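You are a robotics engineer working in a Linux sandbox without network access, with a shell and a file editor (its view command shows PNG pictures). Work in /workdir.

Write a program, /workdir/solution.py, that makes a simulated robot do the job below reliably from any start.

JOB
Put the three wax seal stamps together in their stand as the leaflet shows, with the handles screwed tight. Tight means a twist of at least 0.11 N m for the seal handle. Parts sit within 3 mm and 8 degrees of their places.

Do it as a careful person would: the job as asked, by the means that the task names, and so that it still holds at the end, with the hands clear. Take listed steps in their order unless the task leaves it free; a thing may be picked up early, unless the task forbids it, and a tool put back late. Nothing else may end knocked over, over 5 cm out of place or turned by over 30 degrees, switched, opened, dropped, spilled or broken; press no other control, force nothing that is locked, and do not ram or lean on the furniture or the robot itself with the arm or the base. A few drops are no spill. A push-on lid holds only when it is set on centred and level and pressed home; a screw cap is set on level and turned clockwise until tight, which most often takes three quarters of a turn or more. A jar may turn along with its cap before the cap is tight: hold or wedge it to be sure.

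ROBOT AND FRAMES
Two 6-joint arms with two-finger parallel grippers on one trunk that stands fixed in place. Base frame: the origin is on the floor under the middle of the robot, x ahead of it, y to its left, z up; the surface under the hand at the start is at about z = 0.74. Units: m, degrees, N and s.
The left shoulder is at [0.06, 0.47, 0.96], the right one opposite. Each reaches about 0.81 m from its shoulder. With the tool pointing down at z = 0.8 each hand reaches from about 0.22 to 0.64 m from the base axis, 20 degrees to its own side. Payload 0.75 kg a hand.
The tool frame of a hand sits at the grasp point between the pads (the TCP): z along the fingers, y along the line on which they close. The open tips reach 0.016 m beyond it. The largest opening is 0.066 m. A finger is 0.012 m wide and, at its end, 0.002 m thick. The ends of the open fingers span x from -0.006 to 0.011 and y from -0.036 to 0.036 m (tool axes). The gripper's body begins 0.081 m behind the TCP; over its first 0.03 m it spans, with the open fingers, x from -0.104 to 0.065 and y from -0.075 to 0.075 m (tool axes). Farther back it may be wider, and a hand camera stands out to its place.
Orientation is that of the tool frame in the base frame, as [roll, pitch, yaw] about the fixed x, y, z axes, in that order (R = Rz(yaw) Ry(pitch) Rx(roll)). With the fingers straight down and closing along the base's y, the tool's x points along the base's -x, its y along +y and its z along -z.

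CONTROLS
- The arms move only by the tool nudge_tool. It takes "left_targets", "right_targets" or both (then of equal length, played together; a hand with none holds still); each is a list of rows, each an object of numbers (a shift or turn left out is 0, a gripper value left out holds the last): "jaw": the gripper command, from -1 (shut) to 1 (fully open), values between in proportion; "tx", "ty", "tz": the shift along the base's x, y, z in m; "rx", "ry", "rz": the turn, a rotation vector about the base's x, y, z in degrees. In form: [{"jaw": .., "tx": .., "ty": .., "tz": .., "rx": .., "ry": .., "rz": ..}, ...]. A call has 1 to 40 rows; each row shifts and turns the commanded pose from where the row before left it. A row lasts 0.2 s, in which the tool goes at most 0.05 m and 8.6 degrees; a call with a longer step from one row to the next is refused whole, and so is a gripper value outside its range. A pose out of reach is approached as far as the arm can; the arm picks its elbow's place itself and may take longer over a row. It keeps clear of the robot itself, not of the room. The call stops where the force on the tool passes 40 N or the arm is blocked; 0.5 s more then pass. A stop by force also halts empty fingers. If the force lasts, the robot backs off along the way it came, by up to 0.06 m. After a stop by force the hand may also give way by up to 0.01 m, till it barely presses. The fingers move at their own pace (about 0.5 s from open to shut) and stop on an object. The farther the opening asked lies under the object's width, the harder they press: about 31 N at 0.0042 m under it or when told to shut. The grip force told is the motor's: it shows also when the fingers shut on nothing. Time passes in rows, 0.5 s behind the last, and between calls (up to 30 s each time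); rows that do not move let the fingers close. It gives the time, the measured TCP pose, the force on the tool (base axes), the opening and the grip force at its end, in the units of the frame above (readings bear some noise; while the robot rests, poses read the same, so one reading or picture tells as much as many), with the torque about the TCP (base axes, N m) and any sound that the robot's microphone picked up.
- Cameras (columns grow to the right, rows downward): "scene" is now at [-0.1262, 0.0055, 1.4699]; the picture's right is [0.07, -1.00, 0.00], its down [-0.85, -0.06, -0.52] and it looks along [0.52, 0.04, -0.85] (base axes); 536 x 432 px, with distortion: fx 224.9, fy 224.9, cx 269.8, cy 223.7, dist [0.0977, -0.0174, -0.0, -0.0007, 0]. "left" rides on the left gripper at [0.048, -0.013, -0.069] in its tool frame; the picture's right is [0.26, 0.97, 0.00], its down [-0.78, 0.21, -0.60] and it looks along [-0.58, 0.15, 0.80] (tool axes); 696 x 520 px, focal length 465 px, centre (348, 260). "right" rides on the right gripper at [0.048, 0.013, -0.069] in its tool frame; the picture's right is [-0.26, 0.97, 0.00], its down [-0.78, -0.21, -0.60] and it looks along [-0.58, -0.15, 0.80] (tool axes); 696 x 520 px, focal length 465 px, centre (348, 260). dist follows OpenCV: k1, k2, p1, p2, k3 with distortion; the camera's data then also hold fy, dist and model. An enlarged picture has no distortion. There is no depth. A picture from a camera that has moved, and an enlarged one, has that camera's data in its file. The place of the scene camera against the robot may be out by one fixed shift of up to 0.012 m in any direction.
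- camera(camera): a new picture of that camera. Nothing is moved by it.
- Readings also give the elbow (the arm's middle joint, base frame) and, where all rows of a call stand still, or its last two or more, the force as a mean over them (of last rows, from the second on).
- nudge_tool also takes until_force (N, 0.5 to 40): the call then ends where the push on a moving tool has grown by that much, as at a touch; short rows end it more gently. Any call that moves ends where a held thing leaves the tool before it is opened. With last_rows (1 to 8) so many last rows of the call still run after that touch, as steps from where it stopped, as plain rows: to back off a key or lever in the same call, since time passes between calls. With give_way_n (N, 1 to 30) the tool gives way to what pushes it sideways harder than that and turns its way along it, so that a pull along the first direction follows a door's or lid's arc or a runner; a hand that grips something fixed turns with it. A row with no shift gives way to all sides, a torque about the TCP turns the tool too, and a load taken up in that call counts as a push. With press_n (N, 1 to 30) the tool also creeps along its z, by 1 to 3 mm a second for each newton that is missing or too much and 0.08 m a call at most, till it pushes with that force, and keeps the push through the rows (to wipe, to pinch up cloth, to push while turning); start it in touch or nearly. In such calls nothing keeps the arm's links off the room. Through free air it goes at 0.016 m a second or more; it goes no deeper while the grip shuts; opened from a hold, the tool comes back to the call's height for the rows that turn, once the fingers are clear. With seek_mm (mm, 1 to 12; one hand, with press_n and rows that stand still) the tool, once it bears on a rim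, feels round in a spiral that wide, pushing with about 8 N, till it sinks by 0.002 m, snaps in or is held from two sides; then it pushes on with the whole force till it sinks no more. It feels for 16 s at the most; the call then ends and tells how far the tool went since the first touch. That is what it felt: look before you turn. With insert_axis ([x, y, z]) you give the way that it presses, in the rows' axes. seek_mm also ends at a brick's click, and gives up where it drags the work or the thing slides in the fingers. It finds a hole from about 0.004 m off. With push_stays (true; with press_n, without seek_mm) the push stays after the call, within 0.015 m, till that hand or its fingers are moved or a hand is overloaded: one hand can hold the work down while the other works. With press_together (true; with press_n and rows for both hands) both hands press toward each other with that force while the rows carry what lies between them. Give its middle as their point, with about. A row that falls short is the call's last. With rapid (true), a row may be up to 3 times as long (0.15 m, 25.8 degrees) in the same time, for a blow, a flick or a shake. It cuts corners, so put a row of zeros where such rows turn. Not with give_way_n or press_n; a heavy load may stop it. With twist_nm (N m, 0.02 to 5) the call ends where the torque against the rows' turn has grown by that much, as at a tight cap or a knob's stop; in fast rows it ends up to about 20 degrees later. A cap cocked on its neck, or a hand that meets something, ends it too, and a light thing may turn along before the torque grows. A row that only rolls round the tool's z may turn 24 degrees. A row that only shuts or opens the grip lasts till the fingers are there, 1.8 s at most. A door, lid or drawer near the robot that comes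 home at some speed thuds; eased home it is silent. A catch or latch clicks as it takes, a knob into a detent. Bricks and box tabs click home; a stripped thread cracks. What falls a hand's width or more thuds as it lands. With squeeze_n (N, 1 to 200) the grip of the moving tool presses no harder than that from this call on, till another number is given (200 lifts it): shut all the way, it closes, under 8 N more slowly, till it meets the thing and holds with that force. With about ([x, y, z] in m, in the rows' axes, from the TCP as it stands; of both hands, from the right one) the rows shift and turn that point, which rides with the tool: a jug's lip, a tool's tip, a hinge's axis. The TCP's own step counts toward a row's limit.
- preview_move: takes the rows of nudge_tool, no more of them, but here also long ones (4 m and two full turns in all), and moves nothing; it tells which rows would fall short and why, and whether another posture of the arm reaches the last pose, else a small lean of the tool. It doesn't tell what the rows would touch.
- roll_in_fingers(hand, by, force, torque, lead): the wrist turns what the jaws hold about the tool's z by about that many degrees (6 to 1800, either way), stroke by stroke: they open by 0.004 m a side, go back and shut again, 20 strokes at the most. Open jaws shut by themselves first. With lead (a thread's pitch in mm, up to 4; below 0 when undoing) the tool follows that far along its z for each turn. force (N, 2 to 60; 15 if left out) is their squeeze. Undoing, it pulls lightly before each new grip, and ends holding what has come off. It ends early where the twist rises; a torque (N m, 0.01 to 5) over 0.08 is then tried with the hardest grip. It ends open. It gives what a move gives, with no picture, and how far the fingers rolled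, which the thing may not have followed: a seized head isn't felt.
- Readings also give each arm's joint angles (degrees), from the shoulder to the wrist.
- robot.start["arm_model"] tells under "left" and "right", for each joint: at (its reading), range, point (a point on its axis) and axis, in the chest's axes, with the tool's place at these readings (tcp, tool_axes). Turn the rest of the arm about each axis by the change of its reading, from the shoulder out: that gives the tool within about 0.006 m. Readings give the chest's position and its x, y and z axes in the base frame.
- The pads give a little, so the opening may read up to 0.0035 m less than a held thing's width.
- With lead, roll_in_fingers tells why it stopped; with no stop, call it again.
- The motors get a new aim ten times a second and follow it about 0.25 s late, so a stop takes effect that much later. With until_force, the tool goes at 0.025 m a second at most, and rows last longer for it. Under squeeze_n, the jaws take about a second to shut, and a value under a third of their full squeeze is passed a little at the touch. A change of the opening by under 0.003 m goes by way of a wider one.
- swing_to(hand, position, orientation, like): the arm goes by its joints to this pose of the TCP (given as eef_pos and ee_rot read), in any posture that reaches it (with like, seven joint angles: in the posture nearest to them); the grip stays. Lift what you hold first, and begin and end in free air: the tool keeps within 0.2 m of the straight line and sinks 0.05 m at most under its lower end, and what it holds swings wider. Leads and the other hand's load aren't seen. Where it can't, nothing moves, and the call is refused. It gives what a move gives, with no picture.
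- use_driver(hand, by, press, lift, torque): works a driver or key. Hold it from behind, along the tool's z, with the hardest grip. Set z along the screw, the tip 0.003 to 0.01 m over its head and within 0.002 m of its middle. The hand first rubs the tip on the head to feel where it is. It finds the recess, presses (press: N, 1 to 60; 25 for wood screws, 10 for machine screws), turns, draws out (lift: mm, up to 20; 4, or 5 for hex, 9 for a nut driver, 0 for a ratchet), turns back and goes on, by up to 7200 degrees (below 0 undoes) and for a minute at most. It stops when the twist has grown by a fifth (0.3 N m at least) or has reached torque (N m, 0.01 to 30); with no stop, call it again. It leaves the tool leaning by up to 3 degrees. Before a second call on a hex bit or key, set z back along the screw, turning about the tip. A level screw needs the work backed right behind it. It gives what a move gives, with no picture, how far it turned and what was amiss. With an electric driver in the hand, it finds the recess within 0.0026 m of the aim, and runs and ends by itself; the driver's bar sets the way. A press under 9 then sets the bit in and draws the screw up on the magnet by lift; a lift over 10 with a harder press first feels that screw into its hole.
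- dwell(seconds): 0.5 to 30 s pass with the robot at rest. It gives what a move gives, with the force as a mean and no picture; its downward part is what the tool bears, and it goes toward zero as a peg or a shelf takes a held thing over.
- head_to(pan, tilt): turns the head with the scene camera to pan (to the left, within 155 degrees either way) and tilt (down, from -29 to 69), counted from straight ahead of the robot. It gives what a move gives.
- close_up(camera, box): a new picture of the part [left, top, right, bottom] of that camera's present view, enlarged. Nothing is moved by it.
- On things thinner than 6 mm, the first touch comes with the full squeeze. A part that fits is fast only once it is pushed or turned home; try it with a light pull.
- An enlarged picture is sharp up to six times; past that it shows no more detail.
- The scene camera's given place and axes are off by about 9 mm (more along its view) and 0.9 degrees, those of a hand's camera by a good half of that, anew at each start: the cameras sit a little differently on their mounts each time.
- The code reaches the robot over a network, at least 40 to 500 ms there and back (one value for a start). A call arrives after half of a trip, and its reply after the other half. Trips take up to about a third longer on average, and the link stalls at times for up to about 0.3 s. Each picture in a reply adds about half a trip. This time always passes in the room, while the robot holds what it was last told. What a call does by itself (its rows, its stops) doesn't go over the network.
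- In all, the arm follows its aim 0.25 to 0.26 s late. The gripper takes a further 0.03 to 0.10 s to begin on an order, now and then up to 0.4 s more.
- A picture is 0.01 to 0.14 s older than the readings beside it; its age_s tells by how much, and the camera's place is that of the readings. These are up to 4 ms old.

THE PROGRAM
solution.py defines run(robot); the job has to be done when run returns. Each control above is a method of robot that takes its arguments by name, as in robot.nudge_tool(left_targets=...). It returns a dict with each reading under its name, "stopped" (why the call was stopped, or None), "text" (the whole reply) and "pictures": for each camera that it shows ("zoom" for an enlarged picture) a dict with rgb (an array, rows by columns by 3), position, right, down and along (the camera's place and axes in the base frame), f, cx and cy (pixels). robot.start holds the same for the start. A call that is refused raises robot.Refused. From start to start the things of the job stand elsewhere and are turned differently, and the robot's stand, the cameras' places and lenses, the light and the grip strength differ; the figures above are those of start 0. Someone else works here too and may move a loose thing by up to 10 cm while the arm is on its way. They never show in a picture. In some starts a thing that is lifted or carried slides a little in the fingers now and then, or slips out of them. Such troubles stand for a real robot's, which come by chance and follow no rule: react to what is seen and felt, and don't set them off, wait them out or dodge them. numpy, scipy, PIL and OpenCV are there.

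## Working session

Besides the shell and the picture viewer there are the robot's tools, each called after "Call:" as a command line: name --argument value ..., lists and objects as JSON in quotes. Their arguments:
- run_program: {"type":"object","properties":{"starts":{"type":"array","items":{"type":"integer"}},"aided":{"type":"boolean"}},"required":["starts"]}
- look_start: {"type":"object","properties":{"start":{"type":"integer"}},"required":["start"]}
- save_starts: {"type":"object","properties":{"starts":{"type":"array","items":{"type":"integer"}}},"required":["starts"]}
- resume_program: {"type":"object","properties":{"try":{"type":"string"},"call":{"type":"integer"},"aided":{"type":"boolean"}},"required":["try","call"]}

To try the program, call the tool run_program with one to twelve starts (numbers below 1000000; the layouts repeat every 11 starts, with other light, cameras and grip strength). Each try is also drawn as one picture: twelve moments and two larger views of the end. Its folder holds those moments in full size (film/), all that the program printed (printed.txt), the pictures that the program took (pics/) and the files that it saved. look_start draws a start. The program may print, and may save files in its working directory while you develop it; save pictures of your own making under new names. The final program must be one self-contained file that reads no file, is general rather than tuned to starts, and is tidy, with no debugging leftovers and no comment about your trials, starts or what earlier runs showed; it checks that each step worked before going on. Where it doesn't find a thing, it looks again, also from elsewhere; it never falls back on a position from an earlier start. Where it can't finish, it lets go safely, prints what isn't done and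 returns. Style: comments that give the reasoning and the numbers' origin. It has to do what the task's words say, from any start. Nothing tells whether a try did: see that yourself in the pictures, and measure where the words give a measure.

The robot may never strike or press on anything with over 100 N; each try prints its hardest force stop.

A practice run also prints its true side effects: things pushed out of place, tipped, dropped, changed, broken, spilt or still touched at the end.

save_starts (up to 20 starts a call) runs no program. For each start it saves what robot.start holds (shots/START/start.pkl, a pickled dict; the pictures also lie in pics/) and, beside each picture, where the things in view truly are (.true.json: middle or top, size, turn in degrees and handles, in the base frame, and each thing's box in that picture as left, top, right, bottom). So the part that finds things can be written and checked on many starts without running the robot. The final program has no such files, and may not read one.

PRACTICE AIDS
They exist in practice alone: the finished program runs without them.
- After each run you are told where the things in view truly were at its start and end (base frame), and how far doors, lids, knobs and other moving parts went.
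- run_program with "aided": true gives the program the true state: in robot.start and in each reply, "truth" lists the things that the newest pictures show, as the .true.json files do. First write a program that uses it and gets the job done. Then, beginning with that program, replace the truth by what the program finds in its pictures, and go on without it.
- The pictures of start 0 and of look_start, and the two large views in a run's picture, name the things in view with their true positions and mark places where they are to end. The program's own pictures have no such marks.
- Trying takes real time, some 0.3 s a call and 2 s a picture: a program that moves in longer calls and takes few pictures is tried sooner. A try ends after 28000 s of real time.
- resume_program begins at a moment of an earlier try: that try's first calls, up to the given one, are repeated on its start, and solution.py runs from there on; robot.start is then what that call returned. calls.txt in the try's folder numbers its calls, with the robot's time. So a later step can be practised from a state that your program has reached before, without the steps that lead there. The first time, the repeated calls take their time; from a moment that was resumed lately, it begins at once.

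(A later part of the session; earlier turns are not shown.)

```bash
cd /workdir && sed -n 1,330p src/i_job.py
```

```text
# ---------------------------------------------------------------- the job

SQUEEZE = 24          # N; about the most that the fingers give
TIGHT = 0.11          # N m, from the task
MOST_TRIES = 24       # transfers and attempts spent on one seat
HOVER = 12 * MM       # how far over its destination a part is first looked at; more than it slides in the fingers
THREAD = 5 * MM       # how far a handle goes down its thread, in four turns
# The arm lands some 0.8 mm off its aim and the chamfers catch a part from 1.2 mm off, so a part may have to be
# offered to its seat several times. Now and then the watching hand moves on: by offer, its angle to the other.
OFFERS, WATCH_FROM = 14, {0: 90 * DEG, 4: 125 * DEG, 9: 55 * DEG}


class Trouble(Exception):
    """A step didn't come out as it should."""


def likeliest(misses):
    """How far a seat most likely lies off where it shows, given where a part has met its rim.
    The cameras place it within about 1 mm, and each miss halves the chance of the places that near."""
    places = np.array(list(itertools.product(np.arange(-12, 13) / 4 * MM, repeat=2)))
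    seen, *tried = (np.exp(-0.5 * np.sum((places - point) ** 2, 1) / MM ** 2) for point in [0, *misses])
    return np.r_[places[np.argmax(seen * np.prod([1 - near / 2 for near in tried], 0))], 0]


class Job:
    def __init__(self, robot):
        self.world = world = World(robot)
        self.belief, self.arms, self.stand = world.belief, world.arms, world.stand
        dies = [Seat([die], self.stand, None, (0, y, POCKET_FLOOR), STAND_TOP - POCKET_FLOOR)
                for die, (y, _, _) in zip(world.dies, STAMPS)]
        collars = [Seat(world.collars, self.stand, die, UP * BOSS, STUD - BOSS) for die in dies]
        # A handle slides 3 mm onto the stud before the thread begins.
        handles = [Seat([handle], self.stand, collar, UP * (STUD - 3 * MM), 3 * MM, threaded=True)
                   for handle, collar in zip(world.handles, collars)]
        # The leaflet's order. The middle handle goes first, as the outer ones would hem in its strokes.
        self.seats = [row[k] for row in (dies, collars) for k in (0, 2, 1)] + [handles[k] for k in (1, 0, 2)]

    # ------------------------------------------------ moving about

    def other(self, arm):
        return self.arms[1 - self.arms.index(arm)]

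    def travel(self, arm, goal):
        arm.parked = False
        arm.go(*Room(self.world).add_hand(self.other(arm)).route(arm, goal))

    def park(self, arm):
        """Takes the hand to its own side, out of the other's way and out of the scene camera's view."""
        place = pose(DOWN, (0.3, 0.42 * arm.sign, 0.98))
        if not arm.parked and arm.aim is not None:
            self.travel(arm, place)
        if not arm.synced:
            arm.swing(place)
        arm.parked = True

    def lift(self, arm, by):
        arm.go(arm.straight(arm.pose(), arm.raised(arm.pose(), by), 8 * MM))

    def lower(self, arm, height):
        """Lowers the held part straight down to that height, and bears on it lightly."""
        tool = arm.pose()
        way = arm.straight(tool, shifted(tool, UP * (height - 2 * MM - arm.load.pose()[2, 3])), 3 * MM)
        Move(arm).through(way).press(1.5, rows=2).wait(1).run()

    def withdraw(self, arm, opening):
        """Opens the fingers and draws them back."""
        Move(arm).press(0).open(opening).run()
        arm.go(arm.straight(arm.pose(), backed(arm.pose(), APPROACH), 12 * MM))

    # ------------------------------------------------ looking

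    def take_post(self, arm, target, azimuth, lean, distance=0.25):
        """Turns a hand's camera on the target; False if there is no room for that."""
        room = Room(self.world).add_hand(self.other(arm))
        for farther in (0, 0.07):
            tool = room.viewpoint(arm, target, azimuth, lean, distance + farther)
            if tool is not None:
                if arm.width < OPENING - 5 * MM:
                    Move(arm).open(OPENING).run()
                self.travel(arm, tool)
                return True
        return False

    def overlook(self):
        for arm in self.arms:
            self.park(arm)
        return self.world.overlook(np.array(list(itertools.product(*WORK_AREA.T, (TABLE, TABLE + 0.06)))))

    def begin(self):
        """Finds the stand and the parts, and how far the arms and their cameras lie off their readings."""
        world = self.world
        for tilt in (48, 54, 42):   # the first has the work area in the middle of the picture
            world.link.call("head_to", pan=0, tilt=tilt)
            search = Search(world, self.overlook())
            search.large(self.stand, (0.5, 0.62))
            if self.stand.found:
                break
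        else:
            raise Trouble("the stand is nowhere in sight")
        world.board.put(self.stand, BOARD_FROM_STAND, covariance([MM, MM, 0.2 * MM], np.array([0.05, 0.05, 0.4]) * DEG))
        world.see(search.shot, world.board)
        search.take_stock()
        search.large(world.leaflet, (0.75, 0.85))
        search.parts()
        for arm in self.arms:
            self.calibrate(arm)
        self.search()

    def calibrate(self, arm):
        """Has the hand's camera find its own fingers, and the stand from two sides."""
        world, views = self.world, 0
        if not any(world.find_mount(arm) for _ in range(3)):
            raise Trouble(f"the {arm.name} camera doesn't show the fingers")
        for turn, lean in ((25, 0), (-25, 25), (0, 30), (45, 30), (25, 0)):
            middle = apply(self.stand.pose(), UP * STAND_TOP)
            azimuth = heading(middle - arm.shoulder) + arm.sign * turn * DEG
            if views < 2 and self.take_post(arm, middle, azimuth, lean * DEG):
                shot = world.shoot(arm)
                if world.see(shot, self.stand, least=0.4, tries=96):   # it may show 3 cm and 7 degrees off
                    world.see(shot, world.board)
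                    views += 1
        self.park(arm)
        if not views:
            raise Trouble(f"the {arm.name} camera doesn't show the stand")

    def survey(self):
        """Checks from above that the loose things are still in their places, and looks for those that aren't."""
        world, shot = self.world, self.overlook()
        if not world.see(shot, self.stand):
            self.belief.loosen(self.stand, covariance([40 * MM, 40 * MM, 0], [0, 0, 10 * DEG]))
            world.see(shot, self.stand, tries=96)
        for part in world.parts:
            if part.loose:
                part.found = bool(world.see(shot, part))
        Search(world, shot).parts()

    def search(self):
        """Looks with the hands' cameras for parts that the scene camera doesn't show."""
        for x, y in itertools.product((0.64, 0.48, 0.32), (0.08, -0.08, 0.3, -0.28)):
            if all(part.found for part in self.world.parts):
                return
            arm, target = self.arms[y < 0], np.array([x, y, self.world.table])
            self.park(self.other(arm))
            if self.take_post(arm, target, heading(target - arm.shoulder), 0, 0.3):
                shot = self.world.shoot(arm)
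                self.world.see(shot, self.stand)
                Search(self.world, shot).parts()

    def miss(self, part, why):
        """A loose part's place is forgotten; one in a seat or a hand will be looked into."""
        part.found = not part.loose
        raise Trouble(f"the {part} {why}")

    def see_stamp(self, shot, seat):
        """Learns where the stand and the parts under this seat are; tells whether what carries the seat shows."""
        stand = self.world.see(shot, self.stand)
        return any([self.world.see(shot, below.part) for below in reversed(seat.stack[1:])] or [stand])

    def loosen_load(self, arm, shift=MM, turn=2 * DEG):
        """Between flat pads a part can slide, and turn about the line on which they close."""
        part = arm.load
        self.belief.loosen(part, covariance(shift * np.array([1, 0.1, 1]), turn * np.array([0.2, 1, 0.2]),
                                            about=part.local[:3, 2] * part.kind.grip))

    def see_load(self, shot, arm):
        """Learns how the part sits in the fingers, even if it has slid to their tips or swung round."""
        part, world = arm.load, self.world
        self.loosen_load(arm)
        if world.see(shot, part, least=0.45):   # a die's stud alone, which matches after any slide, gives 0.4
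            return
        held, grip = part.local, pose(p=apply(part.local, UP * part.kind.grip))

        def suppose(angle):
            part.put(arm, grip @ pose(ry(angle)) @ inv(grip) @ held, covariance(0.5 * MM, 2 * DEG))
            self.loosen_load(arm, 7 * MM, 6 * DEG)

        def evidence(angle):   # how many more of its edge points are found than chance would give
            suppose(angle)
            fit = world.fit(shot, part, 32)
            return (fit.support - 0.25) * fit.count

        suppose(max(np.arange(-90, 91, 12) * DEG, key=evidence))
        if not world.see(shot, part, least=0.35, tries=32):
            raise Trouble(f"the {part} doesn't show in the fingers")

    def is_filled(self, shot, seat):
        """Whether the seat's part sits in it, well within the task's 3 mm and 8 degrees; None if it doesn't show."""
        part = seat.part
        self.belief.loosen(part, covariance([0.5 * MM, 0.5 * MM, 2 * MM], 2 * DEG))
        if not self.world.see(shot, part, least=0.35):
            return None
        off = change(seat.local, part.local)
        if norm(off[:2]) > 2.5 * MM or -off[2] > 2 * MM or lean_of(part.local) > 6 * DEG:
            return False
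        # Then it stands upright within its play, and all but a handle lie flat on what carries them.
        play = covariance([0.4 * MM, 0.4 * MM, 1 if seat.threaded else 0.1 * MM], [0.3 * DEG, 0.3 * DEG, 10])
        self.belief.learn(lambda values: values[part], off * [1, 1, 1, 1, 1, 0], play)
        seat.done |= not seat.threaded
        return True

    def inspect(self, seat):
        """Finds out, from both sides if need be, which of the parts up to this seat are in place.
        One that is vouches for those under it."""
        doubtful, askew = [filled for filled in seat.stack if filled.part], set()
        for arm in sorted(self.arms, key=lambda arm: arm.parked):
            target = apply(seat.die.pose(), UP * STUD)
            if doubtful:
                self.park(self.other(arm))
            if doubtful and self.take_post(arm, target, heading(target - arm.shoulder) + arm.sign * 25 * DEG, 30 * DEG):
                shot = self.world.shoot(arm, zoom=2)
                self.belief.loosen(self.stand, covariance([MM, MM, 0], [0, 0, 0.5 * DEG]))
                self.see_stamp(shot, doubtful[0])
                for k, filled in enumerate(doubtful):
                    verdict = self.is_filled(shot, filled)
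                    if verdict:
                        doubtful = doubtful[:k]
                        break
                    if verdict is False:
                        askew.add(filled)
        for empty in doubtful:
            empty.part.put(None, shifted(empty.part.pose(), -UP * self.world.table), covariance(MM, 2 * DEG))
            empty.part.found = empty in askew
            empty.part, empty.done, empty.turned = None, False, 0.0

    # ------------------------------------------------ picking up and putting down

    def reach_for(self, arm, part, axes, spare, rise=0.0, seat=None):
        """Brings the open fingers round a part, looking twice on the way. False if it proves to be hemmed in."""
        world, planned, opening = self.world, part.pose(), part.kind.width + spare

        def goal():
            turn = 0 if seat else rotvec(part.pose()[:3, :3] @ planned[:3, :3].T)[2]
            return gripping(grip_point(part.kind, (seat or part).pose()) + UP * rise, rz(turn) @ axes)

        def look():
            shot = world.shoot(arm)
            if seat:
                self.see_stamp(shot, seat)
            if not world.see(shot, part):
                self.miss(part, "isn't where it was")
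            return shot

        self.park(self.other(arm))
        Move(arm).open(opening).run()
        self.travel(arm, backed(goal(), APPROACH))
        if part.loose:
            self.belief.loosen(part, covariance([2 * MM, 2 * MM, 0.2 * MM], [0, 0, 3 * DEG]))
        shot = look()
        for thing in [self.stand] + world.parts:
            if thing is not part and thing.loose and norm((thing.pose() - planned)[:3, 3]) < 0.15:
                if world.see(shot, thing) is False and thing is not self.stand:
                    self.miss(thing, "isn't where it was")
        if max(Room(world, part).crowding(arm, goal(), opening).values()) >= BLOCKED:
            return False
        lined_up = backed(goal(), APPROACH - 10 * MM)
        arm.go(np.vstack([arm.straight(arm.pose(), lined_up, 10 * MM), arm.straight(lined_up, goal(), 8 * MM)]))
        look()
        for _ in range(2):
            if norm(apply(goal(), PAD) - apply(arm.pose(), PAD)) > 1.3 * MM:
                arm.go(arm.straight(arm.pose(), goal(), 4 * MM))
        return True

    def check_grip(self, arm, part):
        if not -4.5 * MM < arm.width - part.kind.width < 7 * MM:   # the pads give by up to 3.5 mm
            self.miss(part, "isn't in the fingers")

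    def pick(self, plan):
        arm, part = plan.arm, plan.part
        if not self.reach_for(arm, part, plan.axes, plan.spare, plan.rise):
            return False
        Move(arm).shut().run(squeeze_n=SQUEEZE)
        self.check_grip(arm, part)
        # The pads push the part into the middle between them, and turn it square to them.
        T = inv(arm.pose()) @ part.pose()
        grip, axis = apply(T, UP * part.kind.grip) * [1, 0, 1], unit(T[:3, 2] * [1, 0, 1])
        askew = np.cross(T[:3, 2], axis)
        axes = np.array([np.cross([0, 1, 0], axis), [0, 1, 0], axis]).T
        doubt = covariance(np.array([1, 0.4, 1]) * MM, [DEG + 0.6 * norm(askew), 2 * DEG, 3 * DEG],
                           axes, about=axis * part.kind.grip)
        part.put(arm, pose(rot(askew) @ T[:3, :3], grip - axis * part.kind.grip), doubt)
        arm.load = part
        self.lift(arm, 25 * MM)
        self.check_grip(arm, part)
        return True

    def put(self, plan):
        """Takes the held part to its seat, or to a spot on the way; anew if it has turned in the fingers."""
        arm, part, seat = plan.arm, plan.part, plan.seat
        for _ in range(3):
            before = part.local
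            target, seated = plan.destination(before)
            if target is None:
                raise Trouble(f"there is no room to put the {part} down")
            spin = inv(seat.pose()) @ target
            self.travel(arm, shifted(target @ inv(before), UP * (HOVER + seated * seat.entry)))
            self.check_grip(arm, part)
            shot = self.world.shoot(arm)
            self.see_load(shot, arm)
            if norm(part.local[:3, 2] - before[:3, 2]) < 5 * DEG:
                break
        if seated:
            self.see_stamp(shot, seat)
            self.insert(arm, seat, spin)
        else:
            self.set_down(arm, target)

    def set_down(self, arm, target):
        part = arm.load
        arm.go(arm.straight(arm.pose(), shifted(target @ inv(part.local), UP * 6 * MM), 6 * MM))
        self.lower(arm, target[2, 3])
        T, upright = part.pose(), lean_of(target) < 45 * DEG
        T = pose(rot(np.cross(T[:3, 2], UP)) @ T[:3, :3] if upright else T[:3, :3], T[:3, 3])
        T[2, 3] -= apply(T, part.shape.points)[:, 2].min()
        tilt = 0.3 * DEG if upright else 5 * DEG
        arm.load = None
        part.put(None, T, covariance([3 * MM, 3 * MM, 0.3 * MM if upright else MM], [tilt, tilt, 6 * DEG]))
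        self.withdraw(arm, part.kind.width + SPARE)
        if not self.world.see(self.world.shoot(arm), part):
            self.miss(part, "didn't stay where it was put")

    def lay_down(self, arm):
        """Gets rid of a part however it sits in the fingers: lowers it onto a free spot till it bears, and lets go."""
        room = Room(self.world)
        tools = gripping(room.spots(())[:, None, None] + UP * 12 * MM)
        tool = tools[cheapest(room.costs(arm, tools, OPENING) + ((tools[..., 2, 0] - arm.pose()[2, 0]) / 0.3) ** 2)]
        self.travel(arm, shifted(tool, UP * 60 * MM))
        arm.sink(arm.pose()[2, 3] - tool[2, 3])
        arm.load.found, arm.load = False, None
```

```bash
cd /workdir && sed -n 331,600p src/i_job.py
```

```text
        self.withdraw(arm, arm.width + SPARE)

    def fetch(self, part):
        """The last resort for a part that defies the planned grips: it is taken wherever the fingers have room,
        even if the hand's camera can't make out how it lies, and laid down in the open."""
        world = self.world
        cost, arm, axes, opening, height = any_grip(world, part)
        if not np.isfinite(cost):
            self.miss(part, "is out of reach")

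        def goal():
            return gripping(grip_point(part.kind, part.pose(), height), axes)

        part.failed_grips.append((arm, axes))
        self.park(self.other(arm))
        Move(arm).open(opening).run()
        self.travel(arm, backed(goal(), APPROACH))
        for gap in (APPROACH - 15 * MM, 0):
            shot = world.shoot(arm)
            for thing in (self.stand, part):
                world.see(shot, thing)
            arm.go(arm.straight(arm.pose(), backed(goal(), gap), 8 * MM))
        Move(arm).shut().run(squeeze_n=SQUEEZE)
        if arm.width < 8 * MM:   # nothing, or no more than one of the board's pegs
            self.miss(part, "isn't in the fingers")
        part.put(arm, inv(arm.pose()) @ part.pose(), covariance(5 * MM, 20 * DEG))
        arm.load = part
        self.lift(arm, 25 * MM)
        self.lay_down(arm)
        part.failed_grips.clear()
        self.survey()
        self.search()

    def fill(self, seat, arm):
        """Takes the part as being in its seat from now on."""
        seat.part, arm.load = arm.load, None
        seat.part.put(seat.base, seat.local, covariance(0.5 * MM, DEG))

    def enter(self, arm, seat, spin):
        """Lines the held part up with its seat, turned by `spin`, and lowers it into the mouth. It is never
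        dragged over the rim, which would rock the die: if it doesn't go in, it is lifted and offered again.
        A camera tells distance badly, and can't see a handle's foot under the fingers. So the other
        hand watches from the side."""
        part, helper, world = arm.load, self.other(arm), self.world
        azimuth, misses = heading(-arm.pose()[:3, 0]), []
        depth = 1.5 * MM if seat.threaded else 3.7 * MM   # half way from where it may catch to where it is in

        def hover():
            return shifted(seat.pose() @ spin, UP * (seat.entry + 5 * MM)) @ inv(part.local)

        def height():
            return part.pose()[2, 3] - seat.mouth()[2]

        def watch():
            if helper.parked:
                return False
            shot = world.shoot(helper, zoom=2.5)
            seen = self.see_stamp(shot, seat)
            world.see(shot, part)
            return seen

        for offer in range(OFFERS):
            arm.go(arm.straight(arm.pose(), hover(), 4 * MM))
            if offer in WATCH_FROM:
                self.take_post(helper, seat.mouth(), azimuth + arm.sign * WATCH_FROM[offer], 30 * DEG)
            if seat.below:   # a die has play in its pocket
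                self.belief.loosen(seat.base, covariance([0.3 * MM, 0.3 * MM, 0], [0, 0, DEG]))
            shot = world.shoot(arm)
            self.see_load(shot, arm)
            if not any([self.see_stamp(shot, seat), watch()]):
                raise Trouble(f"the seat of the {part} doesn't show")
            if norm(change(hover(), arm.pose())[3:]) > 1.5 * DEG or height() < 2 * MM:
                arm.go(arm.straight(arm.pose(), hover(), 4 * MM))
            drift = arm.sinking() / -arm.sinking()[2] * (height() + MM)
            arm.trim(part.local[:3, 3], seat.mouth() + likeliest(misses) - drift)
            arm.sink(height() + 5.5 * MM)
            misses.append((part.pose() - seat.pose())[:2, 3])
            if part.kind.period and height() > -5 * MM:
                arm.jiggle()
            self.check_grip(arm, part)
            self.loosen_load(arm)
            watch()
            if height() < -depth and norm((part.pose() - seat.pose())[:2, 3]) < 4 * MM:
                return
        raise Trouble(f"the {part} doesn't go into its seat")

    def insert(self, arm, seat, spin):
        part, helper, world = arm.load, self.other(arm), self.world
        self.enter(arm, seat, spin)
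        self.lower(arm, seat.pose()[2, 3])
        foot = part.pose()[:3, 3]
        self.fill(seat, arm)
        if seat.threaded:   # a first stroke before letting go, so that the thread holds it upright
            self.park(helper)
            ring = pose(rz(AZIMUTHS), foot) @ shifted(arm.pose(), -foot)
            steps = max(1, sweeps(Room(world, part).costs(arm, ring, part.kind.width + SPARE))[0])
            Move(arm).through(inverse(arm.shoulder, ring[:-steps - 1:-1]), down=2).wait(1).run()
            seat.turned = steps * STEP
        self.withdraw(arm, part.kind.width + SPARE)
        shot = world.shoot(arm) if helper.parked else world.shoot(helper, zoom=2.5)
        self.see_stamp(shot, seat)
        self.park(helper)
        if not self.is_filled(shot, seat):
            raise Trouble(f"the {part} doesn't show square in its seat")

    # ------------------------------------------------ screwing

    def screw(self, seat):
        """Turns a handle home in strokes. The hand leans, so it swings round the handle's axis to do that."""
        part, world = seat.part, self.world
        opening, room = part.kind.width + SPARE / 2, Room(world, part)
        tools = gripping(grip_point(part.kind, seat.pose())).swapaxes(0, 1)
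        costs = np.array([room.costs(arm, tools, opening, 0) for arm in self.arms])
        steps = sweeps(costs)
        mean = sum(np.where(k <= steps, np.roll(costs, k, -1), 0) for k in range(17)) / (steps + 1).clip(1)
        total = mean + 40 / steps.clip(0.01) + 0.2 * np.array([room.costs(arm, tools, opening) for arm in self.arms])
        best = cheapest(total)
        arm, axes, steps = self.arms[best[0]], tools[best[1:]][:3, :3], steps[best]
        if steps < 3 or not self.reach_for(arm, part, axes, SPARE / 2, seat=seat):
            raise Trouble(f"there is no room to turn the {part}")
        twists = []
        while not self.is_tight(seat, twists):
            arc = inverse(arm.shoulder, gripping(grip_point(part.kind, seat.pose()), rz(-AZIMUTHS[:steps + 1]) @ axes))
            Move(arm).shut().through(arc[1:], down=1).wait(1).run(squeeze_n=SQUEEZE)
            self.check_grip(arm, part)
            seat.turned += steps * STEP
            twists.append(arm.reading("torque")[2])
            Move(arm).open(opening).press(0).through(arc[-2::-1]).wait(1).run()
            if len(twists) % 4 == 0:
                shot = world.shoot(arm)
                self.belief.loosen(self.stand, covariance([0.3 * MM, 0.3 * MM, 0], [0, 0, 0.2 * DEG]))
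                self.belief.loosen(seat.base, covariance([0.3 * MM, 0.3 * MM, 0], [0, 0, 2 * DEG]))
                self.see_stamp(shot, seat)
                if not self.is_filled(shot, seat):
                    raise Trouble(f"the {part} doesn't show square on its stud")
        self.withdraw(arm, opening)
        self.inspect(seat)
        seat.done = seat.part is part and (seat.local - part.local)[2, 3] > THREAD - 1.5 * MM
        if not seat.done:
            seat.turned, seat.tries = 0.0, seat.tries + MOST_TRIES // 4
            raise Trouble(f"the {part} isn't down on its collar")

    @staticmethod
    def is_tight(seat, twists):
        """The torque read at a stroke's end holds the joints' friction, so only its rise counts. Should that
        not show, two turns past the thread's end leave the pads slipping, which takes twice the twist asked."""
        if len(twists) >= 6 and min(twists[-3:]) > np.median(twists[:-3]) + TIGHT:
            return True
        return seat.turned > 6 * 360 * DEG

    # ------------------------------------------------ the order of things

    def plan_for(self, part, avoid=()):
        return Plan(self.world, part, next(seat for seat in self.seats if part in seat.parts and not seat.part), avoid)

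    def bring(self, seat):
        """Brings this seat's part a step nearer, or moves a part that has to go before it."""
        plans = [Plan(self.world, part, seat) for part in seat.parts if part.loose]
        if not plans:
            seat.tries += MOST_TRIES // 3
            raise Trouble(f"no {seat.kind.name} is in sight")
        costs = [plan.choose() for plan in plans]
        plan, cost = plans[np.argmin(costs)], min(costs)
        for part in self.world.parts:   # one that lies behind the seat is fetched while it can be
            if part.loose and part is not plan.part and norm((part.pose() - seat.pose())[:3, 3]) < 0.15:
                early = self.plan_for(part)
                later, now = early.choose(filled=seat), early.choose(aside=True)
                if now < later:
                    plan, cost = early, now
                    break
        avoid = []
        while np.isfinite(cost) and len(avoid) < 3 and len(plan.part.failed_grips) % 3 < 2:
            blockers = plan.blockers()
            if not blockers:
                return self.transfer(plan)
            avoid.append(plan.part.pose()[:3, 3])
            plan = self.plan_for(blockers[0], avoid)
            cost = plan.choose(aside=True)
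        self.fetch(plan.part)

    def transfer(self, plan):
        plan.part.failed_grips.append((plan.arm, plan.axes))
        if self.pick(plan):
            self.put(plan)
            plan.part.failed_grips.clear()

    def clear_hands(self, seat=None):
        """Gets both hands empty and away. If the `seat` in work is given, a held part is stood down with care."""
        for arm in self.arms:
            if arm.load:
                Move(arm).shut().run()
            if arm.load and arm.width < 3 * MM:
                if seat and arm.load in seat.parts and norm((arm.load.pose() - seat.pose())[:2, 3]) < 15 * MM:
                    self.fill(seat, arm)   # it may have dropped right in
                else:
                    arm.load.found, arm.load = False, None
            if arm.load:
                self.lift(arm, 30 * MM)
                if not arm.synced:
                    arm.swing(arm.aim)
            elif not arm.parked:
                Move(arm).open(arm.width + SPARE / 2).run()
        for arm in sorted(self.arms, key=lambda arm: bool(arm.load)):
            if arm.load and seat:
                plan = self.plan_for(arm.load)
                plan.arm = arm
                self.put(plan)
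            elif arm.load:
                self.lay_down(arm)
            self.park(arm)

    def recover(self, seat):
        """After trouble: gets the hands clear, and takes stock."""
        for attempt in range(4):
            try:
                self.clear_hands(None if attempt else seat)
                self.inspect(seat)
                self.survey()
                return self.search()
            except (Trouble, Halted) as trouble:
                print(f"More trouble: {trouble}.")
        raise Trouble("the hands don't get clear")

    def assemble(self):
        while waiting := [seat for seat in self.seats
                          if not seat.done and seat.tries < MOST_TRIES and (not seat.below or seat.below.done)]:
            seat = waiting[0]
            seat.tries += 1
            try:
                if seat.part:
                    self.screw(seat)
                else:
                    self.bring(seat)
            except (Trouble, Halted) as trouble:
                print(f"Trouble: {trouble}.")
                self.recover(seat)

    def review(self):
        """With the hands away, checks that the finished stamps still stand."""
        shot = self.overlook()
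        self.world.see(shot, self.stand)
        for seat in self.seats:
            if seat.threaded and seat.done and not self.world.see(shot, seat.part):
                self.inspect(seat)


def run(robot):
    job = Job(robot)
    for steps in ((job.begin, job.assemble, job.review, job.assemble), (job.clear_hands,)):
        try:
            for step in steps:
                step()
        except (Trouble, Halted) as trouble:
            print(f"Stopped: {trouble}.")
    undone = [seat.kind.name for seat in job.seats if not seat.done]
    print("Not done: " + ", ".join(undone) if undone else "All three stamps stand assembled and tight.")
```

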